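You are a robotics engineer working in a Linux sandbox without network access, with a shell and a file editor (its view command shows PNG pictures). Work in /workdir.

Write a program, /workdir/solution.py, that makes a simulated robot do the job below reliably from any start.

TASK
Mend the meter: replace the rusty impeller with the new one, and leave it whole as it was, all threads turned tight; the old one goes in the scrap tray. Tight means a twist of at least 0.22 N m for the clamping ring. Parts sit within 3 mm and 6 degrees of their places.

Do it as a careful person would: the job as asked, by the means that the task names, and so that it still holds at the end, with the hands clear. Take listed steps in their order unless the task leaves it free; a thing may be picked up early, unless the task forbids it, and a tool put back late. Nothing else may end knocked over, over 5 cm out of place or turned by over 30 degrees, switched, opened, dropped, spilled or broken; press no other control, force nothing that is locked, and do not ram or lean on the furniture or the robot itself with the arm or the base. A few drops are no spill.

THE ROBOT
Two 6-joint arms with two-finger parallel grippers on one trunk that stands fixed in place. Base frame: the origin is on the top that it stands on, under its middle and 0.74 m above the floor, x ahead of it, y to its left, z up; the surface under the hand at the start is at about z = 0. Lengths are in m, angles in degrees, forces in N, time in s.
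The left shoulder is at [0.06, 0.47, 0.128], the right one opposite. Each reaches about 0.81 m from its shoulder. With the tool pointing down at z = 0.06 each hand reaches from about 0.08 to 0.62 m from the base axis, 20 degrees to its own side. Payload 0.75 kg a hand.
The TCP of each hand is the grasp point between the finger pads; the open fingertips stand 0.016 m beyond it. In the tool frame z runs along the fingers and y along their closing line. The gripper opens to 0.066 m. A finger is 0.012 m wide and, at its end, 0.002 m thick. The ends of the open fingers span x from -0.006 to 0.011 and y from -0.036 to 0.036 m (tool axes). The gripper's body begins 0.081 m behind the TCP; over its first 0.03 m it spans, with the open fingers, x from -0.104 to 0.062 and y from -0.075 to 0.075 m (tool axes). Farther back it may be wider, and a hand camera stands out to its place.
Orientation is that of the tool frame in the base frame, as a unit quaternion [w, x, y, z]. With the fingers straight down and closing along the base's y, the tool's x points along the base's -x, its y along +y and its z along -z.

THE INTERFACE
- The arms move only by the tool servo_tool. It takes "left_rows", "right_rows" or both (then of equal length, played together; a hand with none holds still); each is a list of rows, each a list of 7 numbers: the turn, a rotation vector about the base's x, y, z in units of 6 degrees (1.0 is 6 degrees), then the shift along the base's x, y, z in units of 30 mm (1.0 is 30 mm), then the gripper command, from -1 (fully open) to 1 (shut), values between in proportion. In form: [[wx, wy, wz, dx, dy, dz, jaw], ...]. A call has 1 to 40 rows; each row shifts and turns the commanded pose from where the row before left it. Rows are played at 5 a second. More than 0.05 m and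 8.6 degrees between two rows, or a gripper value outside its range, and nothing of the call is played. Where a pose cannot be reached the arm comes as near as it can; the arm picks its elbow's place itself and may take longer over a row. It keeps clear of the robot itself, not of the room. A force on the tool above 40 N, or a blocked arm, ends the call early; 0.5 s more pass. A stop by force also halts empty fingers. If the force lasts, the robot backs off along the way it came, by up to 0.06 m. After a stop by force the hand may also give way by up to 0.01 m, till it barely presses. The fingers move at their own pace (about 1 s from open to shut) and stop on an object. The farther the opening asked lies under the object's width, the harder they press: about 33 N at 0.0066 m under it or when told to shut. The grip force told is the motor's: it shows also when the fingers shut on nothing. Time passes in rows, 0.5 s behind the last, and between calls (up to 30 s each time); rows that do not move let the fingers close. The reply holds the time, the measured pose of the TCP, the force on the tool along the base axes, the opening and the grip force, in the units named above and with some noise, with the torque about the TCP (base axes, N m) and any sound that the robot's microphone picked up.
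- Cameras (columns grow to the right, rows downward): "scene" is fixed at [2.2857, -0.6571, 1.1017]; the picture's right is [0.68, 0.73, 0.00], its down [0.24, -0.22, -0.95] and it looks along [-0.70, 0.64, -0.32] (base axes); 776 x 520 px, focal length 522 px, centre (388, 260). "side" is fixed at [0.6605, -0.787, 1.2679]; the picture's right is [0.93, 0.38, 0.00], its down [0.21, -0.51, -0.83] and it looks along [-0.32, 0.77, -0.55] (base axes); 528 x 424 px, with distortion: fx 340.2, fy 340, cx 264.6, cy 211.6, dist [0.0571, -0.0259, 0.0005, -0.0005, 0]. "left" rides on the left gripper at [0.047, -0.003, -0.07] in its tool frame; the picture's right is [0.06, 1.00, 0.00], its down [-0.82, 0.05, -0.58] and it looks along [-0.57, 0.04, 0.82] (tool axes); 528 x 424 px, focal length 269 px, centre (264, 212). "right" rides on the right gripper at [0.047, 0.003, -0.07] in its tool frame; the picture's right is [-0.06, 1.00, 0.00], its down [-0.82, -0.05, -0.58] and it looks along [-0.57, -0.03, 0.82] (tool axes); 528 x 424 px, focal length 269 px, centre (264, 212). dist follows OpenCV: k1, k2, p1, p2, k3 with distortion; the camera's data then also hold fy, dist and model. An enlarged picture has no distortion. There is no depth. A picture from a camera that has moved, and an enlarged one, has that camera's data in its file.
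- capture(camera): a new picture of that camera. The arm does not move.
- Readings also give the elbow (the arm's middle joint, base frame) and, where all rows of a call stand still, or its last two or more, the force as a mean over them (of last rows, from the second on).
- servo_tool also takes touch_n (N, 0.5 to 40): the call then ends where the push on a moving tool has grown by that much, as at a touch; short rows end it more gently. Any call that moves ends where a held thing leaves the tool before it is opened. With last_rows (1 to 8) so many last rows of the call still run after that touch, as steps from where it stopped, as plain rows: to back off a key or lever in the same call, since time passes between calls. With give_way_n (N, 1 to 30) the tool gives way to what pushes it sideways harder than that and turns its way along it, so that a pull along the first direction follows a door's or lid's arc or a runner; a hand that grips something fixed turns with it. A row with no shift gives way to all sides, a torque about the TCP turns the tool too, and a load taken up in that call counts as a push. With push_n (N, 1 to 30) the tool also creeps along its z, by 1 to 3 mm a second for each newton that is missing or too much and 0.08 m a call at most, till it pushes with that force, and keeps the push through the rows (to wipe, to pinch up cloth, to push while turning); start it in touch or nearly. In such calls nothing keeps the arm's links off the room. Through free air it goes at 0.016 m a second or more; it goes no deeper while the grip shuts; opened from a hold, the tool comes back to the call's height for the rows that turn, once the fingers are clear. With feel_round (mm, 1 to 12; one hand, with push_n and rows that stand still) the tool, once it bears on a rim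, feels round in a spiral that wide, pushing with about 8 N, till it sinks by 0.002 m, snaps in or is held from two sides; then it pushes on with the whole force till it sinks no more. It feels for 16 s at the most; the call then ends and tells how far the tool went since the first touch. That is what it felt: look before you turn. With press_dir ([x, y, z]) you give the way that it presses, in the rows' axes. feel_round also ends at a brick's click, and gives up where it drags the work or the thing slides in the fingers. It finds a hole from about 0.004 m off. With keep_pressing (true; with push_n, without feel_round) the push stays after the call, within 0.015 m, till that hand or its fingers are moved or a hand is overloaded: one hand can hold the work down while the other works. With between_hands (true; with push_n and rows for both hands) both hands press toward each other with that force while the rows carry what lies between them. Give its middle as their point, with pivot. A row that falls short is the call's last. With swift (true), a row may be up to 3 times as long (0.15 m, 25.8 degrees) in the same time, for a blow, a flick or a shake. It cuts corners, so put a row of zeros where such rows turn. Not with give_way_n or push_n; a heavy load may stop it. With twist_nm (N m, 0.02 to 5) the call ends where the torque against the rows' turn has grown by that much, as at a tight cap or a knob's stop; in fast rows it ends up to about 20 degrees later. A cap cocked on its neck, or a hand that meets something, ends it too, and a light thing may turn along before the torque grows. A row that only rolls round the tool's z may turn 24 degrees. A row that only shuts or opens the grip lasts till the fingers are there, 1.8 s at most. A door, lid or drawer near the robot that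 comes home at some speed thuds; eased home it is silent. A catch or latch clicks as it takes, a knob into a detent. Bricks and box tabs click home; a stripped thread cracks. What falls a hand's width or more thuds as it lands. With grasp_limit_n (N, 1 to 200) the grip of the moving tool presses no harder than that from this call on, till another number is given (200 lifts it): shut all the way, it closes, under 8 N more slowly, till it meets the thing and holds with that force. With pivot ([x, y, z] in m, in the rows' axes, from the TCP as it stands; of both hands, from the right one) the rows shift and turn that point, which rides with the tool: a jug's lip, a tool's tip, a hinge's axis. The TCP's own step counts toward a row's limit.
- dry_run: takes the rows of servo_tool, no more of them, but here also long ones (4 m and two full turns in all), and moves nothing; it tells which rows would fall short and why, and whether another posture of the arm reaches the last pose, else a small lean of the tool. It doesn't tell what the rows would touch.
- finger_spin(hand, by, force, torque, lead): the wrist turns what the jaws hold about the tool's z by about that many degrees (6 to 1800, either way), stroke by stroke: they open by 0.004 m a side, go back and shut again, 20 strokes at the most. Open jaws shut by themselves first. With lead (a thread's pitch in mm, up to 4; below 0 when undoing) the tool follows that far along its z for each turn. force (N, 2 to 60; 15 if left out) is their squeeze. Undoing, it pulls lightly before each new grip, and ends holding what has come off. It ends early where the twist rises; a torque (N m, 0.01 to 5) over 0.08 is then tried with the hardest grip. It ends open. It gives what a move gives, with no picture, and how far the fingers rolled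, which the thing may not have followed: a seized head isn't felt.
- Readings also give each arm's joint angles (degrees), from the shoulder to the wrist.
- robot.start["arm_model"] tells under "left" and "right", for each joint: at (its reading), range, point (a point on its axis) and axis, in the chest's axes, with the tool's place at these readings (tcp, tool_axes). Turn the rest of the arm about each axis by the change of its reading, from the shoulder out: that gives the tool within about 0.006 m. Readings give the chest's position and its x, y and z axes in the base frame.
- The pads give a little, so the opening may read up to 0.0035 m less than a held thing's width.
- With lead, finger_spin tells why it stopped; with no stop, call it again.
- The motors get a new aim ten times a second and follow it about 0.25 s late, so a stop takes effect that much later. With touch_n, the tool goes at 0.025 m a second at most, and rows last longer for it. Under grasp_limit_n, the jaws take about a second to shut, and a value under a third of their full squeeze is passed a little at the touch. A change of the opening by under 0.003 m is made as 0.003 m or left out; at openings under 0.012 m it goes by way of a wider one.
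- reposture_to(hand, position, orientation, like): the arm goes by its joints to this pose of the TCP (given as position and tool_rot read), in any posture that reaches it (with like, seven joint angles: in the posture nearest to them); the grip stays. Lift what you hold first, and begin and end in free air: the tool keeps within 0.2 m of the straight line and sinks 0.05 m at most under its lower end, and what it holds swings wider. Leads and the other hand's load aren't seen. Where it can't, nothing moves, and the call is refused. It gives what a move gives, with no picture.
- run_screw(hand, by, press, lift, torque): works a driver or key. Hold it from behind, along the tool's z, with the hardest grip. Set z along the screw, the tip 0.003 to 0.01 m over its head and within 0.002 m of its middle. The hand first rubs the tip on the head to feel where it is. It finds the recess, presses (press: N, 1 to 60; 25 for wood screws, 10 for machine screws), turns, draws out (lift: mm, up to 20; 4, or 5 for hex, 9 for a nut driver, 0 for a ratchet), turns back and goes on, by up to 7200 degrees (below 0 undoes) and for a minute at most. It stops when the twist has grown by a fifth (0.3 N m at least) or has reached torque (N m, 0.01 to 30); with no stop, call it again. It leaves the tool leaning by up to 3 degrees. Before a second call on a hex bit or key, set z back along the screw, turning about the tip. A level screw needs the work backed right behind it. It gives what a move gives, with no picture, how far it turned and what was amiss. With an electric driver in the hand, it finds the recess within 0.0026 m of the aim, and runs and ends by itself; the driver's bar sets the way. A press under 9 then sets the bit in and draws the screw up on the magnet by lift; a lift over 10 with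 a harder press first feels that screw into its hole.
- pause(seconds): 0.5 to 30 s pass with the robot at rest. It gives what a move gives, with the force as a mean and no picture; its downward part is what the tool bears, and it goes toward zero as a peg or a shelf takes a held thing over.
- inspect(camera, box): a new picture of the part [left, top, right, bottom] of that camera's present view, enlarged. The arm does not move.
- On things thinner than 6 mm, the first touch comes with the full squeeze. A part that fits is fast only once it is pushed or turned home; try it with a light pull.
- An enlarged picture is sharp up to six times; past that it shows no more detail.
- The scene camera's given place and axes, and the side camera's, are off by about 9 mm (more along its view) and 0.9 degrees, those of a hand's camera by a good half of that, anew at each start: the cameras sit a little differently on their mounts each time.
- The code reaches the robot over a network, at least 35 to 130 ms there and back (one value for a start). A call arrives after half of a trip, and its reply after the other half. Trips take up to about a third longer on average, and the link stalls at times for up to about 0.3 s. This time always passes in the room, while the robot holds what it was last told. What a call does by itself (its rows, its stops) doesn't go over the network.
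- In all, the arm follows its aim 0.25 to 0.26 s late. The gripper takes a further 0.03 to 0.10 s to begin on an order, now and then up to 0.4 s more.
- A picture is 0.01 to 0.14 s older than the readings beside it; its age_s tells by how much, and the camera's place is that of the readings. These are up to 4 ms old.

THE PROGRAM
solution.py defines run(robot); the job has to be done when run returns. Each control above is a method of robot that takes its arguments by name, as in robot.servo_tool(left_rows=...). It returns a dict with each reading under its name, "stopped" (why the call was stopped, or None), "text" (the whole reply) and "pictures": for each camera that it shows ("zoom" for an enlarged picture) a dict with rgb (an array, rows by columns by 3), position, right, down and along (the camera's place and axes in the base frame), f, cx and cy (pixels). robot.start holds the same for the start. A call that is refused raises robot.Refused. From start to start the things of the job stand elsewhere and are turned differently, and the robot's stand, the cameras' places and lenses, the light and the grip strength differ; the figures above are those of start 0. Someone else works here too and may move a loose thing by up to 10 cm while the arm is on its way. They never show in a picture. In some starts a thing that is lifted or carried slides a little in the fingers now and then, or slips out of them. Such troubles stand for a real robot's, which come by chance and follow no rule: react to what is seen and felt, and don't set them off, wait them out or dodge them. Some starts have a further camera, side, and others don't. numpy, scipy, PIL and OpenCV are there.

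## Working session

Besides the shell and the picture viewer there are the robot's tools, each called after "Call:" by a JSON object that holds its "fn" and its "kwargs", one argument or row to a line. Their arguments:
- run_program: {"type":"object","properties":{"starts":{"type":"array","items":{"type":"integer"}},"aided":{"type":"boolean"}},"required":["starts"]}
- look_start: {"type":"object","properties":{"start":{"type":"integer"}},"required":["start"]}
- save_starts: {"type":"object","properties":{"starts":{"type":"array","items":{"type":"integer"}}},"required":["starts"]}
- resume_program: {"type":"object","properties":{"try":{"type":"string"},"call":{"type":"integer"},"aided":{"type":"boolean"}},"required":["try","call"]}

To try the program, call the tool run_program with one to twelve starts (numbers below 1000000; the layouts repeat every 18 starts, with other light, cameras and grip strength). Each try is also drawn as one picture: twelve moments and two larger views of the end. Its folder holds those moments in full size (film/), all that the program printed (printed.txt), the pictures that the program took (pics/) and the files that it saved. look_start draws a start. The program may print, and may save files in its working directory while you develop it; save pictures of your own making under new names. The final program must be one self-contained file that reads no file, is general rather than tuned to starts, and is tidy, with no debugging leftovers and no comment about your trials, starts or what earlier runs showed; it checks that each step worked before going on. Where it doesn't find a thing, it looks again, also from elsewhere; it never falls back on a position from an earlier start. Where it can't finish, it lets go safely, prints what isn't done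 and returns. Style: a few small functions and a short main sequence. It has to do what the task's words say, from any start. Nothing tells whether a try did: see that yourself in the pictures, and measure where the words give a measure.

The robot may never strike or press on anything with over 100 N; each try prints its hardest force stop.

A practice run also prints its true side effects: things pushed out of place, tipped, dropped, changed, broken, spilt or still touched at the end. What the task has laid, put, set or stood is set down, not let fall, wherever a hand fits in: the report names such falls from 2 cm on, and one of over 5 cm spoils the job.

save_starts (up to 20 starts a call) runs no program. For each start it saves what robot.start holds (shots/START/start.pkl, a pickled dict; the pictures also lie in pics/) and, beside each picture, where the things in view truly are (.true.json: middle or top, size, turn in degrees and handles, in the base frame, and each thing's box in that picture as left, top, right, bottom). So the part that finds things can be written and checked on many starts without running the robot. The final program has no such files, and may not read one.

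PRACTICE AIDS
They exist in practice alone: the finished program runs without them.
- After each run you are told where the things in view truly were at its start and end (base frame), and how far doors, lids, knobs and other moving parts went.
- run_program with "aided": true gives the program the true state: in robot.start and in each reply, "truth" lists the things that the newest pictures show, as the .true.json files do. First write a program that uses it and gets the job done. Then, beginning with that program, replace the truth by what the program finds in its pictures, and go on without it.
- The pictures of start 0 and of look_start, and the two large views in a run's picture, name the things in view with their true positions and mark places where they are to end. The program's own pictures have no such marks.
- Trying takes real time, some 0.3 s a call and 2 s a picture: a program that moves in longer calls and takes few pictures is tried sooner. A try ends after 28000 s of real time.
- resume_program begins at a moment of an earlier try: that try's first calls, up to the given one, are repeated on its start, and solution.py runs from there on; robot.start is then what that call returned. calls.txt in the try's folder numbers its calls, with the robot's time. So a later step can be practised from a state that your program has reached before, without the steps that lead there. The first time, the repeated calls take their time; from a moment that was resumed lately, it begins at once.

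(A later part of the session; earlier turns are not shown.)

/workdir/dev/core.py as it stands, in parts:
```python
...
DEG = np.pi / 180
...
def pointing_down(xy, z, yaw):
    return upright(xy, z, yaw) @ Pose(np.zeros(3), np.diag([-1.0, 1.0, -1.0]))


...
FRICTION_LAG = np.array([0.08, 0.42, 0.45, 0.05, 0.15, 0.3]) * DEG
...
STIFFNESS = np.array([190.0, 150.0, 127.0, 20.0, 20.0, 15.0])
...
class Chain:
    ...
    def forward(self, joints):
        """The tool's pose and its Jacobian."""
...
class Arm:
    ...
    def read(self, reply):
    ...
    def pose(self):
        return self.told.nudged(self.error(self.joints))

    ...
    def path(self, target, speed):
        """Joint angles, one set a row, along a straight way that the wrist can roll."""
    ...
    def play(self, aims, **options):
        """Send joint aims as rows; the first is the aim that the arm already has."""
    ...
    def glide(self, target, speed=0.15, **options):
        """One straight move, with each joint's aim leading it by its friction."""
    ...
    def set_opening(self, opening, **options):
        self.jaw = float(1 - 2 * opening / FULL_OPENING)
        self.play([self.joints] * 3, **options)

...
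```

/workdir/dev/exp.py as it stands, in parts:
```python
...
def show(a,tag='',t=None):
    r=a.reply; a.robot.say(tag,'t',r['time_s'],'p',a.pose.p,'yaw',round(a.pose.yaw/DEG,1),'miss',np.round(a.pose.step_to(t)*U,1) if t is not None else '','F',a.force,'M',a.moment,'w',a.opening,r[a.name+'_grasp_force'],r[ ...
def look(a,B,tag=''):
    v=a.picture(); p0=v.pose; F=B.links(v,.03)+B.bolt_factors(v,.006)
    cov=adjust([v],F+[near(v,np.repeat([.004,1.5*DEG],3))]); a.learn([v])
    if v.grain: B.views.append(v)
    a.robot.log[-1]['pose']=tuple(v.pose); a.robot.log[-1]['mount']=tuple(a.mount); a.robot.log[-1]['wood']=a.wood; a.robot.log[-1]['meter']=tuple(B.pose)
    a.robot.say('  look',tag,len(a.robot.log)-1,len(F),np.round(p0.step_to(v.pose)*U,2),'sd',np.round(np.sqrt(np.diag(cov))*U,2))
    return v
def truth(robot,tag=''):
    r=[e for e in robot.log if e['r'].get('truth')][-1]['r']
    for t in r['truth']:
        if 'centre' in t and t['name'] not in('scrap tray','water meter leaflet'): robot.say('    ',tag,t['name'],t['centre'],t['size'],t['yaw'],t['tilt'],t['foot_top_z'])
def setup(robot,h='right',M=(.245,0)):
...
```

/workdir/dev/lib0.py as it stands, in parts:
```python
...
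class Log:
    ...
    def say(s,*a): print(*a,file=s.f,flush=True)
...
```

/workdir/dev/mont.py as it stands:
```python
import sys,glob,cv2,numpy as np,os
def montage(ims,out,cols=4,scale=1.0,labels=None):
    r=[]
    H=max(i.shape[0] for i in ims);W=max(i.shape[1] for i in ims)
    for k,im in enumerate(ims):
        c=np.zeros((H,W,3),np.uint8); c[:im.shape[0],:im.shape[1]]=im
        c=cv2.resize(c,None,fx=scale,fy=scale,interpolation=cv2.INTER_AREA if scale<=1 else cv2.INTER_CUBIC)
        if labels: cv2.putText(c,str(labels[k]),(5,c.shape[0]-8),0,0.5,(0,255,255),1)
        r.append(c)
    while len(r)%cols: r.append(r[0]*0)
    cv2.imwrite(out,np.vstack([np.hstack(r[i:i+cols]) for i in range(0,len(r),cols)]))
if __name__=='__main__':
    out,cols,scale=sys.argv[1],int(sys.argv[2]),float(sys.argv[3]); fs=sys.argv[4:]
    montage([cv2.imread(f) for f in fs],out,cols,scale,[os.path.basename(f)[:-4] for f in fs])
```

```bash
cd /workdir; cat >> dev/exp.py <<'E'
import pickle,os
def ckpt(robot,name,a,*rest):
    r=a.robot; a.robot=None
    n=len(robot.log)-1+getattr(robot,'offset0',0) if 'offset0' in robot.__dict__ else len(robot.log)-1
    pickle.dump((n,a,rest),open(f'/workdir/ck/{name}.pkl','wb')); a.robot=r
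    robot.say('CKPT',name,os.path.basename(os.getcwd()),n)
def resume(robot,name):
    n,a,rest=pickle.load(open(f'/workdir/ck/{name}.pkl','rb')); a.robot=robot; robot.offset0=n
    return (a,*rest)
def tools(a):
    def to(xy,z,yaw=0,speed=.1,n=1,**o):
        t=pointing_down(xy,z,yaw*DEG)
        for i in range(n):
            a.glide(t,speed,**o); show(a,'to',t)
    return to
E
mkdir -p ck
cat > solution.py <<'E'
import sys; sys.path.insert(0,'/workdir/dev')
from exp import *
@main
def run(robot):
    a,B=setup(robot); M=(.245,0); to=tools(a)
    to(M,.135); look(a,B)
    to(M,.115); to(M,.105); to(M,.1)
    a.set_opening(0); show(a,'shut')
    for z in (.106,.12,.18): to(M,z)
    S=(.34,-.16)
    to(S,.18); to(S,.07)
    for z in (.06,.054,.05): to(S,z)
    a.set_opening(.066); to(S,.16)
    to(M,.16); look(a,B); to(M,.12); to(M,.105); to(M,.098); look(a,B)
    a.set_opening(0); show(a,'shut'); look(a,B)
    for z in (.101,.104,.108,.112,.12,.15): to(M,z)
    look(a,B); truth(robot)
    S=(.22,-.2)
    to(S,.15); to(S,.05); look(a,B); truth(robot)
    for z in (.036,.03,.026,.023): to(S,z)
    a.set_opening(.066); to(S,.07); look(a,B); truth(robot);to(S,.14)
    to((.2,0),.14); look(a,B); to(M,.12); look(a,B); robot.inspect(camera='right',box=[150,50,380,250]); to(M,.1); look(a,B); truth(robot)
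    to(M,.09); to(M,.082); to(M,.077); look(a,B); robot.capture(camera='right'); r=robot.pause(seconds=.5)
    ckpt(robot,'ring',a,B)
    a.read(robot.finger_spin(hand='right',by=-180,force=30,lead=-2)); robot.say(a.reply['text']); show(a,'spin'); look(a,B); truth(robot)
E
```

```text
(no output)
```

Call:
{"fn": "run_program", "kwargs": {
  "starts": [0],
  "aided": true
}}

```text
start 0: the program ran to its end; ended at 132 s after 66 calls; force stops 0; side effects: none; picture: runs/007_start0/film.png
truly, at the start (base frame, m): new impeller middle [0.141, -0.167, 0.025], turned 99.0 degrees; meter register middle [0.245, 0.0, 0.087], turned 90.0 degrees; meter hood middle [0.245, 0.0, 0.077], turned 90.0 degrees; scrap top [0.02, 0.14, 0.004], turned 90.0 degrees; scrap tray middle [0.02, 0.14, 0.015], turned 90.0 degrees
truly, at the end (base frame, m): new impeller middle [0.141, -0.167, 0.025], turned 99.0 degrees; sealing plate middle [0.245, 0.0, 0.07], turned 90.0 degrees; meter register middle [0.22, -0.201, 0.013], turned 90.0 degrees; clamping ring middle [0.245, 0.0, 0.067], turned -119.0 degrees; meter hood middle [0.342, -0.16, 0.027], turned 90.0 degrees; scrap top [0.02, 0.14, 0.004], turned 90.0 degrees; scrap tray middle [0.02, 0.14, 0.015], turned 90.0 degrees; water meter leaflet middle [-0.184, -0.03, 0.133], turned 90.0 degrees
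```

```bash
cd /workdir; tail -n +14 runs/007_start0/log.txt; P=runs/007_start0/pics; ls $P/*png | tail -14; python3 dev/mont.py my/m1.png 3 1 $(ls $P/*png | tail -12)
```

```text
to t 27.0 p [ 0.34   -0.16    0.0536] yaw -0.2 miss [ 0.   0.   0.4 -0.  -0.   0.2] F [0.5 1.4 3.8] M [-0.06  0.07 -0.07] w 0.0548 33.5  
to t 27.8 p [ 0.3407 -0.1609  0.0502] yaw 0.2 miss [-0.7  0.9 -0.2  0.2  0.2 -0.2] F [0.7 1.8 3.3] M [-0.02  0.14 -0.08] w 0.0548 32.7  
to t 31.1 p [ 0.3391 -0.1604  0.1558] yaw -0.0 miss [ 0.9  0.4  4.2  0.6 -0.5  0. ] F [-0.7 -0.2 -6.2] M [ 0.11 -0.06  0.11] w 0.0658 0.1  
to t 33.6 p [ 0.2449 -0.0015  0.1632] yaw -0.2 miss [ 0.1  1.5 -3.2 -0.3 -0.1  0.2] F [ -4.9 -13.7  -5.2] M [0.13 0.02 0.11] w 0.0658 0.1  
  look  27 7 [ 0.14 -0.4  -0.3  -0.09  0.08 -0.07] sd [0.08 0.12 0.07 0.02 0.02 0.01]
to t 35.1 p [0.2458 0.0007 0.1198] yaw -0.2 miss [-0.8 -0.7  0.2 -0.1  0.1  0.2] F [1.9 2.  4.4] M [-0.09  0.11  0.02] w 0.0658 0.0  
to t 35.9 p [0.2445 0.0003 0.1043] yaw -0.1 miss [ 0.5 -0.3  0.7 -0.1  0.1  0.1] F [0.5 2.4 4.1] M [-0.1   0.08  0.03] w 0.0658 0.0  
to t 36.6 p [0.2439 0.0008 0.0985] yaw 0.1 miss [ 1.1 -0.8 -0.5 -0.2  0.  -0.1] F [0.7 1.9 4.1] M [-0.14  0.   -0.1 ] w 0.0658 0.1  
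  look  31 7 [-0.07  1.22  0.   -0.05 -0.04  0.02] sd [0.06 0.11 0.06 0.02 0.02 0.01]
shut t 38.3 p [0.2445 0.0011 0.0966] yaw 0.2 miss  F [-2.  -2.6  3.6] M [ 0.16 -0.18 -0.03] w 0.047 33.1  
  look  33 6 [ 0.03 -0.02  0.2   0.03  0.02  0.01] sd [0.07 0.13 0.07 0.02 0.02 0.02]
to t 39.3 p [ 0.2436 -0.0002  0.0991] yaw 0.1 miss [ 1.4  0.2  1.9  0.7 -0.3 -0.1] F [-0.9 -3.2 -4.5] M [ 0.08 -0.11  0.14] w 0.047 33.3  
to t 40.1 p [0.244  0.0004 0.1003] yaw -0.3 miss [ 1.  -0.4  3.7  0.6 -0.2  0.3] F [ 2.3  7.1 -2.5] M [-0.11  0.12  0.1 ] w 0.047 32.8  
to t 40.9 p [0.2456 0.0025 0.1106] yaw 0.0 miss [-0.6 -2.5 -2.6 -0.6  0.2 -0. ] F [-1.1 -1.4 -6.1] M [ 0.1  -0.1  -0.09] w 0.047 32.4  
to t 41.6 p [0.2456 0.0018 0.1146] yaw 0.0 miss [-0.6 -1.8 -2.6 -0.8  0.2 -0. ] F [ 1.6  5.6 -3.7] M [ 0.09 -0.02 -0.08] w 0.047 32.8  
to t 42.4 p [ 0.2446 -0.0019  0.1176] yaw 0.1 miss [ 0.4  1.9  2.4  0.3 -0.1 -0.1] F [-1.2 -4.7 -5.1] M [ 0.1  -0.03  0.12] w 0.047 32.7  
to t 43.3 p [ 0.2452 -0.0003  0.151 ] yaw -0.0 miss [-0.2  0.3 -1.   0.2  0.   0. ] F [-0.6 -2.5 -5.6] M [0.1  0.05 0.09] w 0.047 33.0  
  look  40 7 [ 0.17 -0.79 -0.34  0.1  -0.01 -0.03] sd [0.07 0.13 0.05 0.02 0.01 0.01]
      new impeller [0.141, -0.167, 0.025] [0.035, 0.036, 0.05] 99.0 0 [0.0, 0.05]
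      sealing plate [0.245, 0.0, 0.07] [0.043, 0.043, 0.028] 90.0 0 [0.056, 0.084]
      meter register [0.246, -0.001, 0.142] [0.048, 0.048, 0.026] 90.0 0 [0.129, 0.155]
      clamping ring [0.245, 0.0, 0.066] [0.058, 0.058, 0.016] 90.0 0 [0.058, 0.074]
      meter hood [0.342, -0.16, 0.027] [0.065, 0.065, 0.054] 90.0 0 [0.0, 0.054]
to t 46.4 p [ 0.222  -0.1983  0.1576] yaw 0.1 miss [-2.  -1.7 -7.6 -1.1  0.5 -0.1] F [3.5 7.4 0.9] M [ 0.   -0.07 -0.12] w 0.0469 32.6  
to t 48.1 p [ 0.221  -0.2011  0.0514] yaw -0.6 miss [-1.   1.1 -1.4 -0.  -0.3  0.6] F [1.2 0.8 3. ] M [-0.13  0.07  0.08] w 0.0469 32.4  
  look  43 1 [-0.21  2.88  0.52 -0.14 -0.07  0.15] sd [0.29 0.94 0.4  0.3  0.1  0.11]
      new impeller [0.141, -0.167, 0.025] [0.035, 0.036, 0.05] 99.0 0 [0.0, 0.05]
      meter register [0.221, -0.199, 0.043] [0.048, 0.048, 0.026] 90.0 0 [0.03, 0.056]
      meter hood [0.342, -0.16, 0.027] [0.065, 0.065, 0.054] 90.0 0 [0.0, 0.054]
to t 49.2 p [ 0.2205 -0.1995  0.0358] yaw -0.1 miss [-0.5 -0.5  0.2  0.  -0.1  0.1] F [1.2 1.8 3.1] M [-0.09  0.08 -0.15] w 0.0469 32.2  
to t 49.9 p [ 0.2201 -0.1996  0.0295] yaw 0.3 miss [-0.1 -0.4  0.5  0.   0.  -0.3] F [0.8 0.8 2.9] M [-0.07  0.11 -0.01] w 0.0469 32.3  
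to t 50.7 p [ 0.2199 -0.2006  0.0255] yaw 0.4 miss [ 0.1  0.6  0.5 -0.1  0.2 -0.4] F [2.4 0.9 3.6] M [-0.07  0.07  0.07] w 0.0469 32.4  
to t 51.4 p [ 0.2197 -0.2001  0.0227] yaw -0.2 miss [0.3 0.1 0.3 0.  0.  0.2] F [-0.9 -0.9  1.9] M [-0.12  0.03  0.09] w 0.0469 32.8  
to t 53.7 p [ 0.2186 -0.2013  0.071 ] yaw 0.0 miss [ 1.4  1.3 -1.   0.3 -0.2 -0. ] F [-1.  -1.  -5.5] M [ 0.07 -0.1  -0.08] w 0.0659 0.1  
  look  50 6 [ 0.3  -0.01  0.19  0.07  0.06 -0.02] sd [0.05 0.08 0.05 0.02 0.02 0.01]
      new impeller [0.141, -0.167, 0.025] [0.035, 0.036, 0.05] 99.0 0 [0.0, 0.05]
      meter register [0.22, -0.201, 0.013] [0.048, 0.048, 0.026] 90.0 0 [0.0, 0.026]
      meter hood [0.342, -0.16, 0.027] [0.065, 0.065, 0.054] 90.0 0 [0.0, 0.054]
to t 55.4 p [ 0.2198 -0.1996  0.1388] yaw 0.1 miss [ 0.2 -0.4  1.2  0.3 -0.3 -0.1] F [-0.4 -1.4 -5.2] M [ 0.04 -0.07 -0.06] w 0.0659 0.0  
to t 58.2 p [ 0.1993 -0.001   0.1386] yaw -0.1 miss [0.7 1.  1.4 0.  0.  0.1] F [ -3.9 -13.8  -3.4] M [0.13 0.   0.12] w 0.0659 0.0  
  look  53 7 [ 0.15 -0.69 -0.06  0.03 -0.    0.01] sd [0.07 0.11 0.08 0.02 0.02 0.01]
to t 59.6 p [0.2434 0.0005 0.1202] yaw 0.1 miss [ 1.6 -0.5 -0.2  0.1  0.2 -0.1] F [ -5.7 -13.3  -3.2] M [-0.09  0.06 -0.13] w 0.0659 0.0  
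  look  55 7 [-0.09  0.2   0.16 -0.   -0.   -0.05] sd [0.06 0.11 0.06 0.02 0.02 0.01]
to t 60.9 p [0.2452 0.0012 0.1006] yaw 0.4 miss [-0.2 -1.2 -0.6 -0.2 -0.  -0.4] F [0.9 3.7 4.6] M [-0.15 -0.03 -0.09] w 0.0659 0.1  
  look  58 6 [-0.26  0.41 -0.06 -0.04 -0.02  0.01] sd [0.06 0.1  0.05 0.02 0.02 0.01]
      new impeller [0.141, -0.167, 0.025] [0.035, 0.036, 0.05] 99.0 0 [0.0, 0.05]
      sealing plate [0.245, 0.0, 0.07] [0.043, 0.043, 0.028] 90.0 0 [0.056, 0.084]
      meter register [0.22, -0.201, 0.013] [0.048, 0.048, 0.026] 90.0 0 [0.0, 0.026]
      clamping ring [0.245, 0.0, 0.066] [0.058, 0.058, 0.016] 90.0 0 [0.058, 0.074]
      meter hood [0.342, -0.16, 0.027] [0.065, 0.065, 0.054] 90.0 0 [0.0, 0.054]
to t 62.0 p [ 0.2447 -0.0015  0.0873] yaw -0.2 miss [0.3 1.5 2.7 0.1 0.1 0.2] F [1.8 4.4 3.7] M [-0.09  0.17  0.1 ] w 0.0659 0.1  
to t 62.7 p [ 0.2447 -0.0009  0.0826] yaw -0.2 miss [ 0.3  0.9 -0.6  0.4 -0.   0.2] F [-0.8 -1.8  2.1] M [-0.12 -0.04 -0.11] w 0.0659 0.0  
to t 63.5 p [0.2444 0.0016 0.0788] yaw 0.0 miss [ 0.6 -1.6 -1.8 -0.6 -0.2 -0. ] F [0.3 2.3 3.9] M [-0.13  0.   -0.11] w 0.0659 0.1  
  look  62 6 [ 0.32 -0.44  0.18  0.02  0.01  0.04] sd [0.08 0.13 0.11 0.02 0.03 0.02]
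CKPT ring 007_start0 64
time_s: 132.4
left_position: [0.2962, 0.4518, 0.3266]
left_tool_rot: [0.01, 0.001, 1.0, -0.001]
left_force: [0.3, -0.3, -0.3]
left_mean force: [-0.03, -0.02, 0.05]
left_moment: [0.01, -0.01, 0.03]
left_grip_width: 0.066
left_grasp_force: 0.1
left_joint angles: [4.4, -20.8, 0.0, 92.0, 0.0, 107.8, 4.3]
left_elbow: [0.0093, 0.4739, 0.4299]
right_position: [0.2474, -0.0006, 0.0704]
right_tool_rot: [0.017, 0.85, 0.527, 0.0]
right_force: [2.7, 5.8, 1.7]
right_mean force: [2.34, 5.18, 1.11]
right_moment: [-0.1, 0.07, -0.04]
right_grip_width: 0.066
right_grasp_force: 0.1
right_joint angles: [68.9, 34.3, 0.0, 69.7, -1.6, 77.2, -174.4]
right_elbow: [0.1389, -0.267, 0.3421]
chest position: [0.0001, -0.0, 0.1279]
chest axes: [[1.0, 0.0, 0.0], [0.0, 1.0, 0.0], [0.0, 0.0, 1.0]]
fingers rolled: -151.0
strokes: 5
spin t 132.4 p [0.2446 0.0019 0.0705] yaw -113.8 miss  F [2.7 5.8 1.7] M [-0.1   0.07 -0.04] w 0.066 0.1  
  look  66 6 [ 3.01 -1.17  0.53  0.17  0.29 -0.18] sd [0.47 0.18 0.33 0.08 0.12 0.06]
      new impeller [0.141, -0.167, 0.025] [0.035, 0.036, 0.05] 99.0 0 [0.0, 0.05]
      sealing plate [0.245, 0.0, 0.07] [0.043, 0.043, 0.028] 90.0 0 [0.056, 0.084]
      meter register [0.22, -0.201, 0.013] [0.048, 0.048, 0.026] 90.0 0 [0.0, 0.026]
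      clamping ring [0.245, 0.0, 0.067] [0.058, 0.058, 0.016] -119.0 0 [0.059, 0.075]
      meter hood [0.342, -0.16, 0.027] [0.065, 0.065, 0.054] 90.0 0 [0.0, 0.054]
runs/007_start0/pics/013_right.png
runs/007_start0/pics/032_right.png
runs/007_start0/pics/037_right.png
runs/007_start0/pics/039_right.png
runs/007_start0/pics/047_right.png
runs/007_start0/pics/051_right.png
runs/007_start0/pics/059_right.png
runs/007_start0/pics/062_right.png
runs/007_start0/pics/065_right.png
runs/007_start0/pics/066_zoom.png
runs/007_start0/pics/068_right.png
runs/007_start0/pics/072_right.png
runs/007_start0/pics/073_right.png
runs/007_start0/pics/078_right.png
```

View /workdir/my/m1.png

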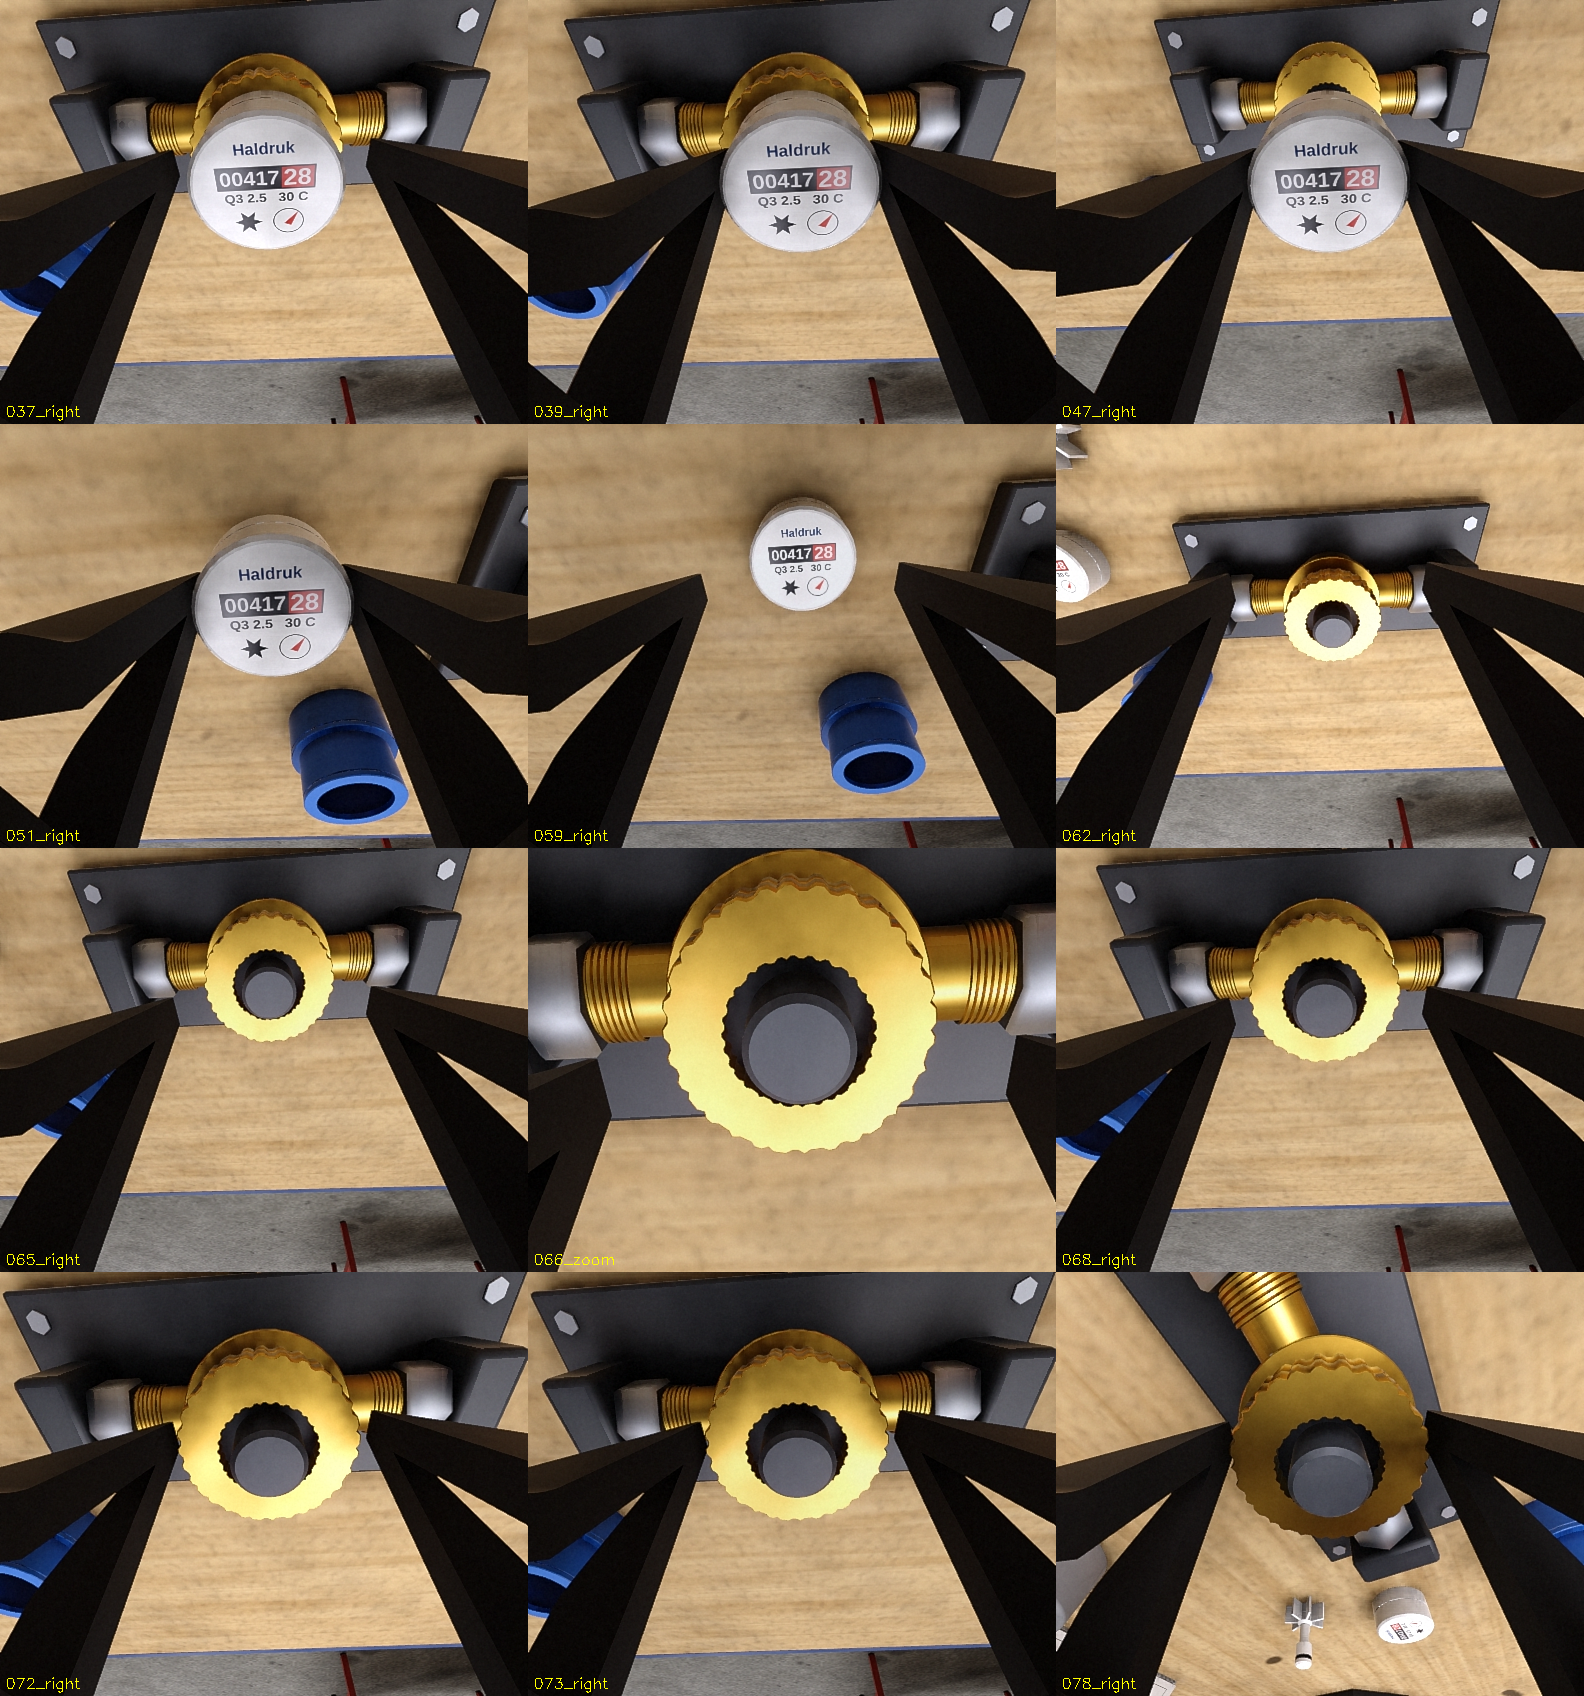

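```bash
cd /workdir; cat > solution.py <<'E'
import sys; sys.path.insert(0,'/workdir/dev')
from exp import *
@main
def run(robot):
    a,B=resume(robot,'ring'); M=(.245,0); to=tools(a)
    to(M,.1); to(M,.1,158); look(a,B); to(M,.1,-22); look(a,B)
    z=.077
    for k in range(6):
        to(M,z+.008,-22); to(M,z,-22); look(a,B)
        a.set_opening(0); show(a,'shut')
        q=a.joints+a.lag
        for i in range(4):
            J=a.chain.forward(a.joints)[1]
            dq=np.linalg.solve(J,[0,0,.0003,0,0,0])+np.array([0,0,0,0,0,-45*DEG])
            if i==0: 
                a.play([q+dq*j/9 for j in range(10)])
            else: a.play([q+dq*j/2 for j in range(3)])
            q=q+dq; show(a,'turn')
        J=a.chain.forward(a.joints)[1]
        z0=a.pose.p[2]
        dq=J.T@[0,0,10,0,0,0]/STIFFNESS
        a.play([q,q+dq/2,q+dq]); show(a,'pull'); look(a,B); truth(robot)
        if a.pose.p[2]>z0+.004: break
        a.play([q+dq,q]); show(a,'back')
        a.set_opening(.066); z+=.001
        to(M,z+.008,158)
    a.lag=np.clip(q+dq-a.joints,-FRICTION_LAG,FRICTION_LAG)
    to(M,.11,158); to(M,.13,158); to(M,.13,0); look(a,B); truth(robot)
    robot.pause(seconds=.5); ckpt(robot,'ringoff',a,B)
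E
```

```text
(no output)
```

Call:
{"fn": "resume_program", "kwargs": {
  "try": "007_start0",
  "call": 64,
  "aided": true
}}

```text
start 0: the program ran to its end; ended at 190 s after 88 calls; force stops 0; side effects: none; picture: runs/008_start0/film.png
truly, at the start (base frame, m): new impeller middle [0.141, -0.167, 0.025], turned 99.0 degrees; meter register middle [0.245, 0.0, 0.087], turned 90.0 degrees; meter hood middle [0.245, 0.0, 0.077], turned 90.0 degrees; scrap top [0.02, 0.14, 0.004], turned 90.0 degrees; scrap tray middle [0.02, 0.14, 0.015], turned 90.0 degrees
truly, at the end (base frame, m): new impeller middle [0.141, -0.167, 0.025], turned 99.0 degrees; sealing plate middle [0.245, 0.0, 0.07], turned 90.0 degrees; meter register middle [0.22, -0.201, 0.013], turned 90.0 degrees; clamping ring middle [0.245, 0.0, 0.071], turned 87.0 degrees; meter hood middle [0.342, -0.16, 0.027], turned 90.0 degrees; scrap top [0.02, 0.14, 0.004], turned 90.0 degrees; scrap tray middle [0.02, 0.14, 0.015], turned 90.0 degrees; water meter leaflet middle [-0.184, -0.03, 0.133], turned 90.0 degrees
```

```bash
cd /workdir; cat runs/008_start0/log.txt | cut -c1-190; ls runs/008_start0/pics | grep png | tail -20
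```

```text
to t 65.9 p [ 0.2461 -0.0005  0.094 ] yaw 0.0 miss [-1.1  0.5  6.   0.6 -0.2 -0. ] F [ 0.2 -0.6 -4.6] M [0.14 0.05 0.1 ] w 0.0659 0.1  
to t 71.1 p [0.2452 0.0003 0.1065] yaw 158.0 miss [-0.2 -0.3 -6.5  0.8 -0.6  0. ] F [-2.4 -5.5 -3.1] M [ 0.03 -0.06 -0.13] w 0.0659 0.0  
  look  3 7 [ 0.79 -2.24  0.51  0.11 -0.18 -0.05] sd [0.15 0.17 0.07 0.04 0.04 0.02]
to t 77.3 p [ 0.2463 -0.0022  0.0956] yaw -21.8 miss [-1.3  2.2  4.4  1.1 -0.4 -0.2] F [-1.8 -7.1 -0.6] M [-0.11  0.03  0.11] w 0.0659 0.1  
  look  5 6 [-0.11 -0.37  0.19  0.02  0.01  0.06] sd [0.09 0.14 0.09 0.03 0.02 0.02]
to t 78.4 p [0.2477 0.0018 0.0884] yaw -22.4 miss [-2.7 -1.8 -3.4 -0.4  0.2  0.4] F [4.3 7.9 1.7] M [-0.11  0.07  0.1 ] w 0.0659 0.1  
to t 79.2 p [ 0.2457 -0.0008  0.0764] yaw -22.1 miss [-0.7  0.8  0.6 -0.4  0.1  0.1] F [1.3 3.5 2.9] M [-0.11 -0.03 -0.12] w 0.0659 0.1  
  look  8 6 [-0.08 -0.01  0.25  0.02 -0.01 -0.  ] sd [0.1  0.13 0.08 0.03 0.03 0.02]
shut t 81.1 p [ 0.2455 -0.0002  0.0759] yaw -22.0 miss  F [1.  1.7 3.9] M [-0.21  0.01 -0.11] w 0.0574 33.2  
turn t 83.5 p [0.2453 0.0002 0.076 ] yaw 22.4 miss  F [3.3 6.  5.3] M [ 0.15  0.26 -0.19] w 0.0574 33.4  
turn t 84.5 p [0.2448 0.0003 0.0761] yaw 67.2 miss  F [2.2 2.8 5.2] M [ 0.19  0.34 -0.14] w 0.0574 33.1  
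turn t 85.5 p [0.2444 0.0001 0.0763] yaw 112.3 miss  F [1.4 3.4 4.6] M [ 0.16  0.17 -0.16] w 0.0574 32.9  
turn t 86.4 p [ 0.2443 -0.0003  0.0764] yaw 157.2 miss  F [3.9 8.2 7.2] M [ 0.07  0.1  -0.18] w 0.0574 33.1  
pull t 87.4 p [ 0.2443 -0.0003  0.0762] yaw 158.0 miss  F [ -2.6  -4.3 -15.7] M [ 0.18 -0.17 -0.14] w 0.0574 32.6  
  look  15 2 [ 1.1  -0.09 -0.13 -0.04  0.13  0.12] sd [0.28 0.24 0.16 0.06 0.06 0.05]
      new impeller [0.141, -0.167, 0.025] [0.035, 0.036, 0.05] 99.0 0 [0.0, 0.05]
      sealing plate [0.245, 0.0, 0.07] [0.043, 0.043, 0.028] 90.0 0 [0.056, 0.084]
      meter register [0.22, -0.201, 0.013] [0.048, 0.048, 0.026] 90.0 0 [0.0, 0.026]
      clamping ring [0.245, 0.0, 0.067] [0.058, 0.058, 0.016] -90.0 0 [0.059, 0.075]
      meter hood [0.342, -0.16, 0.027] [0.065, 0.065, 0.054] 90.0 0 [0.0, 0.054]
back t 88.5 p [ 0.2453 -0.0006  0.0762] yaw 158.1 miss  F [ 4.4 12.   8. ] M [-0.42  0.25 -0.14] w 0.0574 32.7  
to t 91.2 p [ 0.2439 -0.0017  0.0827] yaw 158.0 miss [ 1.1  1.7  3.3  0.7 -0.3 -0. ] F [ 0.1 -2.8 -4.8] M [ 0.08 -0.07  0.03] w 0.066 0.0  
to t 97.0 p [0.2436 0.0017 0.0899] yaw -21.8 miss [ 1.4 -1.7 -3.9  0.8 -0.1 -0.2] F [ -6.3 -14.1  -1.9] M [0.14 0.01 0.11] w 0.066 0.0  
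to t 97.8 p [0.2428 0.0002 0.0742] yaw -21.9 miss [ 2.2 -0.2  3.8  0.2 -0.1 -0.1] F [2.8 7.1 2.6] M [-0.13 -0.02 -0.1 ] w 0.066 0.0  
  look  21 6 [-0.17 -0.25  0.42 -0.01  0.01 -0.05] sd [0.1  0.12 0.08 0.02 0.03 0.02]
shut t 99.8 p [0.243  0.0008 0.0745] yaw -21.9 miss  F [-1.5 -3.3 -0.2] M [ 0.18 -0.21 -0.16] w 0.0574 32.9  
turn t 102.1 p [ 0.2429 -0.0007  0.0741] yaw 22.5 miss  F [2.9 9.3 4.2] M [ 0.24  0.36 -0.21] w 0.0574 33.3  
turn t 103.2 p [ 0.2438 -0.0019  0.0744] yaw 67.4 miss  F [3.4 8.7 4.4] M [-0.12 -0.08 -0.17] w 0.0574 33.0  
turn t 104.1 p [ 0.2454 -0.0023  0.0745] yaw 112.7 miss  F [ 2.8 10.9  4.9] M [-0.29  0.   -0.13] w 0.0574 32.9  
turn t 105.1 p [ 0.2471 -0.0013  0.0745] yaw 157.4 miss  F [2.8 9.9 3.5] M [-0.48  0.06 -0.17] w 0.0574 33.0  
pull t 106.0 p [ 0.247  -0.0013  0.0746] yaw 157.8 miss  F [ -1.2  -3.5 -20.2] M [ 0.12 -0.09  0.02] w 0.0574 32.7  
  look  28 3 [ 0.07 -0.5   0.27  0.1  -0.08 -0.06] sd [0.18 0.15 0.1  0.03 0.04 0.03]
      new impeller [0.141, -0.167, 0.025] [0.035, 0.036, 0.05] 99.0 0 [0.0, 0.05]
      sealing plate [0.245, 0.0, 0.07] [0.043, 0.043, 0.028] 90.0 0 [0.056, 0.084]
      meter register [0.22, -0.201, 0.013] [0.048, 0.048, 0.026] 90.0 0 [0.0, 0.026]
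      clamping ring [0.245, 0.0, 0.068] [0.058, 0.058, 0.016] 89.0 0 [0.06, 0.076]
      meter hood [0.342, -0.16, 0.027] [0.065, 0.065, 0.054] 90.0 0 [0.0, 0.054]
back t 107.2 p [ 0.2473 -0.0017  0.0748] yaw 157.8 miss  F [ 5.6 13.5  2.9] M [-0.23  0.26  0.05] w 0.0574 32.4  
to t 109.9 p [ 0.2457 -0.0022  0.085 ] yaw 157.8 miss [-0.7  2.2  2.   0.4 -0.3  0.2] F [-1.2 -5.9 -3.5] M [0.08 0.04 0.11] w 0.066 0.1  
to t 115.7 p [0.243  0.0015 0.0923] yaw -21.9 miss [ 2.  -1.5 -5.3  0.1 -0.2 -0.1] F [ -4.2 -11.4  -1.3] M [ 0.12 -0.04  0.09] w 0.066 0.0  
to t 116.5 p [0.2436 0.0014 0.075 ] yaw -22.0 miss [ 1.4 -1.4  4.  -0.1 -0.   0. ] F [0.9 1.6 3. ] M [-0.09  0.1  -0.11] w 0.066 0.0  
  look  34 6 [-0.08 -0.35  0.37  0.02  0.02 -0.  ] sd [0.1  0.1  0.07 0.02 0.02 0.02]
shut t 118.1 p [0.2437 0.0006 0.0745] yaw -22.0 miss  F [-0.7  2.3  5.2] M [-0.13 -0.14 -0.15] w 0.0574 32.9  
turn t 120.5 p [ 0.2432 -0.0006  0.0744] yaw 22.9 miss  F [1.4 8.  8.9] M [-0.41  0.   -0.19] w 0.0574 32.7  
turn t 121.4 p [ 0.2442 -0.0018  0.0745] yaw 67.3 miss  F [0.  0.2 6.2] M [-0.03 -0.23 -0.19] w 0.0574 32.8  
turn t 122.4 p [ 0.2457 -0.0019  0.0745] yaw 112.4 miss  F [1.  2.9 5.9] M [-0.1  -0.31 -0.1 ] w 0.0574 33.2  
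turn t 123.3 p [ 0.2467 -0.0012  0.0743] yaw 157.3 miss  F [-0.9  1.   2. ] M [-0.31  0.04 -0.16] w 0.0574 32.7  
pull t 124.4 p [ 0.2466 -0.0011  0.0743] yaw 158.1 miss  F [  1.1   3.4 -11.9] M [-0.33 -0.06 -0.06] w 0.0574 32.5  
  look  41 4 [ 0.66 -0.17  0.13  0.    0.1   0.06] sd [0.14 0.11 0.08 0.03 0.03 0.02]
      new impeller [0.141, -0.167, 0.025] [0.035, 0.036, 0.05] 99.0 0 [0.0, 0.05]
      sealing plate [0.245, 0.0, 0.07] [0.043, 0.043, 0.028] 90.0 0 [0.056, 0.084]
      meter register [0.22, -0.201, 0.013] [0.048, 0.048, 0.026] 90.0 0 [0.0, 0.026]
      clamping ring [0.245, 0.0, 0.069] [0.058, 0.058, 0.016] -91.0 0 [0.06, 0.077]
      meter hood [0.342, -0.16, 0.027] [0.065, 0.065, 0.054] 90.0 0 [0.0, 0.054]
back t 125.6 p [ 0.2472 -0.0014  0.0745] yaw 158.0 miss  F [2.6 6.5 6.8] M [-0.34  0.04 -0.07] w 0.0574 32.8  
to t 127.5 p [ 0.246  -0.0019  0.0836] yaw 157.6 miss [-1.   1.9  4.4  0.7 -0.6  0.4] F [ 0.9 -0.8 -5.6] M [ 0.1  -0.04  0.11] w 0.066 0.1  
to t 133.2 p [0.2413 0.0029 0.0949] yaw -21.2 miss [ 3.7 -2.9 -6.9  1.  -0.5 -0.8] F [ -5.6 -11.1  -1.8] M [-0.03 -0.07  0.12] w 0.066 0.0  
to t 134.0 p [0.2448 0.001  0.0766] yaw -22.4 miss [ 0.2 -1.   3.4  0.3 -0.   0.4] F [2.3 5.4 2.4] M [-0.03  0.09  0.11] w 0.066 0.1  
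  look  47 6 [-0.1   0.08  0.39  0.    0.01 -0.04] sd [0.09 0.1  0.07 0.02 0.02 0.02]
shut t 135.9 p [0.2448 0.0007 0.0755] yaw -22.4 miss  F [0.8 4.7 2.7] M [-0.14 -0.1   0.03] w 0.0574 32.9  
turn t 138.3 p [0.2445 0.0001 0.0756] yaw 21.8 miss  F [0.9 5.  3.2] M [-0.26 -0.1  -0.19] w 0.0574 32.9  
turn t 139.2 p [ 0.2447 -0.0005  0.0756] yaw 66.4 miss  F [2.7 9.1 4.3] M [-0.23 -0.23 -0.19] w 0.0574 32.7  
turn t 140.3 p [ 0.2452 -0.0008  0.0756] yaw 111.5 miss  F [2.7 7.4 3.7] M [-0.17  0.02 -0.23] w 0.0574 33.2  
turn t 141.3 p [ 0.2457 -0.0008  0.0756] yaw 156.4 miss  F [2.3 9.1 4.4] M [-0.19  0.   -0.13] w 0.0574 32.3  
pull t 142.2 p [ 0.2456 -0.0007  0.0756] yaw 156.9 miss  F [  2.    4.1 -15.6] M [ 0.06 -0.12 -0.08] w 0.0574 32.8  
  look  54 5 [ 0.4   0.09  0.11 -0.01  0.02  0.05] sd [0.09 0.07 0.06 0.02 0.02 0.01]
      new impeller [0.141, -0.167, 0.025] [0.035, 0.036, 0.05] 99.0 0 [0.0, 0.05]
      sealing plate [0.245, 0.0, 0.07] [0.043, 0.043, 0.028] 90.0 0 [0.056, 0.084]
      meter register [0.22, -0.201, 0.013] [0.048, 0.048, 0.026] 90.0 0 [0.0, 0.026]
      clamping ring [0.245, 0.0, 0.069] [0.058, 0.058, 0.016] 88.0 0 [0.061, 0.077]
      meter hood [0.342, -0.16, 0.027] [0.065, 0.065, 0.054] 90.0 0 [0.0, 0.054]
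back t 143.4 p [ 0.2461 -0.0008  0.0757] yaw 157.0 miss  F [ 3.7 14.1  5.4] M [-0.46  0.23 -0.08] w 0.0574 33.0  
to t 146.1 p [ 0.2459 -0.0002  0.0877] yaw 158.4 miss [-0.9  0.2  1.3  0.5 -0.2 -0.4] F [-3.4 -8.7 -3.4] M [ 0.11 -0.1  -0.07] w 0.066 0.1  
to t 152.1 p [ 0.2442 -0.0028  0.0848] yaw -21.9 miss [ 0.8  2.8  4.2  1.  -0.1 -0.1] F [ 2.5  7.2 -0.9] M [-0.07 -0.02  0.14] w 0.066 0.0  
to t 152.8 p [0.2459 0.0019 0.083 ] yaw -22.0 miss [-0.9 -1.9 -2.  -0.5  0.4 -0. ] F [3.2 7.  2.7] M [-0.15  0.07  0.1 ] w 0.066 0.0  
  look  60 6 [-0.34 -0.36 -0.04  0.02 -0.03  0.01] sd [0.09 0.09 0.06 0.02 0.02 0.01]
shut t 154.8 p [0.2447 0.0001 0.0825] yaw -22.2 miss  F [2.6 7.4 6.3] M [-0.33 -0.03 -0.03] w 0.0574 32.5  
turn t 157.1 p [ 0.2446 -0.0001  0.0827] yaw 22.2 miss  F [-6.3 -9.1  0.8] M [-0.24 -0.16 -0.19] w 0.0574 33.1  
turn t 158.1 p [ 0.2447 -0.0004  0.0829] yaw 66.7 miss  F [-4.5 -9.7 -0.2] M [ 0.1  -0.43 -0.14] w 0.0574 33.0  
turn t 159.0 p [ 0.2453 -0.0007  0.0832] yaw 112.0 miss  F [ -5.1 -12.7   0. ] M [ 0.37 -0.51 -0.18] w 0.0574 32.7  
turn t 160.0 p [ 0.2457 -0.0005  0.0834] yaw 156.9 miss  F [-2.4 -6.6 -0.4] M [ 0.46 -0.2  -0.14] w 0.0574 32.6  
pull t 161.0 p [ 0.2457 -0.0005  0.0834] yaw 157.7 miss  F [ -4.5 -10.3 -19. ] M [ 0.22 -0.09 -0.08] w 0.0574 33.1  
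  look  67 6 [ 0.2  -0.01  0.17 -0.02 -0.03  0.02] sd [0.11 0.08 0.07 0.02 0.03 0.02]
      new impeller [0.141, -0.167, 0.025] [0.035, 0.036, 0.05] 99.0 0 [0.0, 0.05]
      sealing plate [0.245, 0.0, 0.07] [0.043, 0.043, 0.028] 90.0 0 [0.056, 0.084]
      meter register [0.22, -0.201, 0.013] [0.048, 0.048, 0.026] 90.0 0 [0.0, 0.026]
      clamping ring [0.245, 0.0, 0.07] [0.058, 0.058, 0.016] -92.0 0 [0.062, 0.078]
      meter hood [0.342, -0.16, 0.027] [0.065, 0.065, 0.054] 90.0 0 [0.0, 0.054]
back t 162.2 p [ 0.246  -0.0005  0.0835] yaw 157.6 miss  F [2.6 7.5 5.1] M [-0.18  0.2  -0.06] w 0.0574 33.1  
to t 164.1 p [0.2468 0.0004 0.0883] yaw 158.2 miss [-1.8 -0.4  1.7  0.2  0.1 -0.2] F [ 6.  14.6  0.7] M [-0.07  0.09 -0.14] w 0.066 0.0  
to t 169.8 p [0.2426 0.0008 0.0981] yaw -21.5 miss [ 2.4 -0.8 -8.1  0.8 -0.3 -0.5] F [-3.  -8.8 -1. ] M [ 0.02 -0.09  0.12] w 0.066 0.0  
to t 170.6 p [0.2454 0.0024 0.0851] yaw -22.1 miss [-0.4 -2.4 -3.1 -0.6  0.1  0.1] F [1.4 5.3 2.9] M [-0.1   0.08  0.15] w 0.066 0.1  
  look  73 6 [ 0.13 -0.27  0.11  0.04 -0.02 -0.01] sd [0.09 0.1  0.07 0.02 0.02 0.02]
shut t 172.2 p [0.2454 0.0001 0.0838] yaw -22.2 miss  F [3.2 7.  6.4] M [-0.26  0.15  0.06] w 0.0574 33.0  
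turn t 174.6 p [ 0.2452 -0.0001  0.084 ] yaw 21.7 miss  F [-2.6 -3.9  3.1] M [-0.29 -0.12 -0.18] w 0.0574 32.9  
turn t 175.5 p [ 0.2451 -0.0003  0.0841] yaw 66.5 miss  F [-4.5 -8.6  0.7] M [ 0.   -0.36 -0.18] w 0.0574 33.2  
turn t 176.5 p [ 0.245  -0.0006  0.0842] yaw 111.8 miss  F [-4.4 -8.2  0.8] M [ 0.24 -0.47 -0.12] w 0.0574 32.7  
turn t 177.6 p [ 0.2452 -0.0006  0.0843] yaw 156.8 miss  F [-2.9 -7.3  0.6] M [ 0.42 -0.28 -0.13] w 0.0574 33.3  
pull t 178.5 p [ 0.2451 -0.0006  0.0844] yaw 157.1 miss  F [ -5.2 -12.8 -18.6] M [ 0.15 -0.13 -0.05] w 0.0574 32.6  
  look  80 6 [0.17 0.   0.07 0.01 0.   0.05] sd [0.1  0.07 0.06 0.02 0.02 0.01]
      new impeller [0.141, -0.167, 0.025] [0.035, 0.036, 0.05] 99.0 0 [0.0, 0.05]
      sealing plate [0.245, 0.0, 0.07] [0.043, 0.043, 0.028] 90.0 0 [0.056, 0.084]
      meter register [0.22, -0.201, 0.013] [0.048, 0.048, 0.026] 90.0 0 [0.0, 0.026]
      clamping ring [0.245, 0.0, 0.071] [0.058, 0.058, 0.016] 87.0 0 [0.063, 0.079]
      meter hood [0.342, -0.16, 0.027] [0.065, 0.065, 0.054] 90.0 0 [0.0, 0.054]
back t 179.5 p [ 0.2454 -0.0007  0.0845] yaw 157.1 miss  F [-3.7 -6.6  2.2] M [ 0.02 -0.02 -0.05] w 0.0574 32.9  
to t 181.4 p [0.246  0.0005 0.0879] yaw 158.5 miss [-1.  -0.5  3.1  0.3  0.  -0.5] F [-3.6 -6.9 -4.3] M [ 0.03 -0.13 -0.11] w 0.066 0.1  
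to t 182.4 p [ 0.2456 -0.0002  0.1058] yaw 158.6 miss [-0.6  0.2  4.2  0.6 -0.2 -0.6] F [ 0.9 -1.2 -5.8] M [ 0.13 -0.04  0.04] w 0.066 0.0  
to t 183.3 p [0.2452 0.0005 0.1294] yaw 158.1 miss [-0.2 -0.5  0.6 -0.  -0.2 -0.1] F [ 0.6 -0.3 -5.8] M [ 0.11 -0.11  0.13] w 0.066 0.0  
to t 188.5 p [0.2426 0.0002 0.1421] yaw 0.6 miss [  2.4  -0.2 -12.1   0.6   0.   -0.6] F [1.8 5.5 4.1] M [-0.1   0.02  0.14] w 0.066 0.1  
  look  87 7 [ 0.   -0.34 -0.16  0.04  0.01 -0.01] sd [0.06 0.1  0.05 0.02 0.01 0.01]
      new impeller [0.141, -0.167, 0.025] [0.035, 0.036, 0.05] 99.0 0 [0.0, 0.05]
      sealing plate [0.245, 0.0, 0.07] [0.043, 0.043, 0.028] 90.0 0 [0.056, 0.084]
      meter register [0.22, -0.201, 0.013] [0.048, 0.048, 0.026] 90.0 0 [0.0, 0.026]
      clamping ring [0.245, 0.0, 0.071] [0.058, 0.058, 0.016] 87.0 0 [0.063, 0.079]
      meter hood [0.342, -0.16, 0.027] [0.065, 0.065, 0.054] 90.0 0 [0.0, 0.054]
CKPT ringoff 008_start0 152
080_right.png
083_right.png
086_right.png
094_right.png
102_right.png
110_right.png
118_right.png
126_right.png
133_right.png
141_right.png
148_right.png
156_right.png
163_right.png
170_right.png
178_right.png
```

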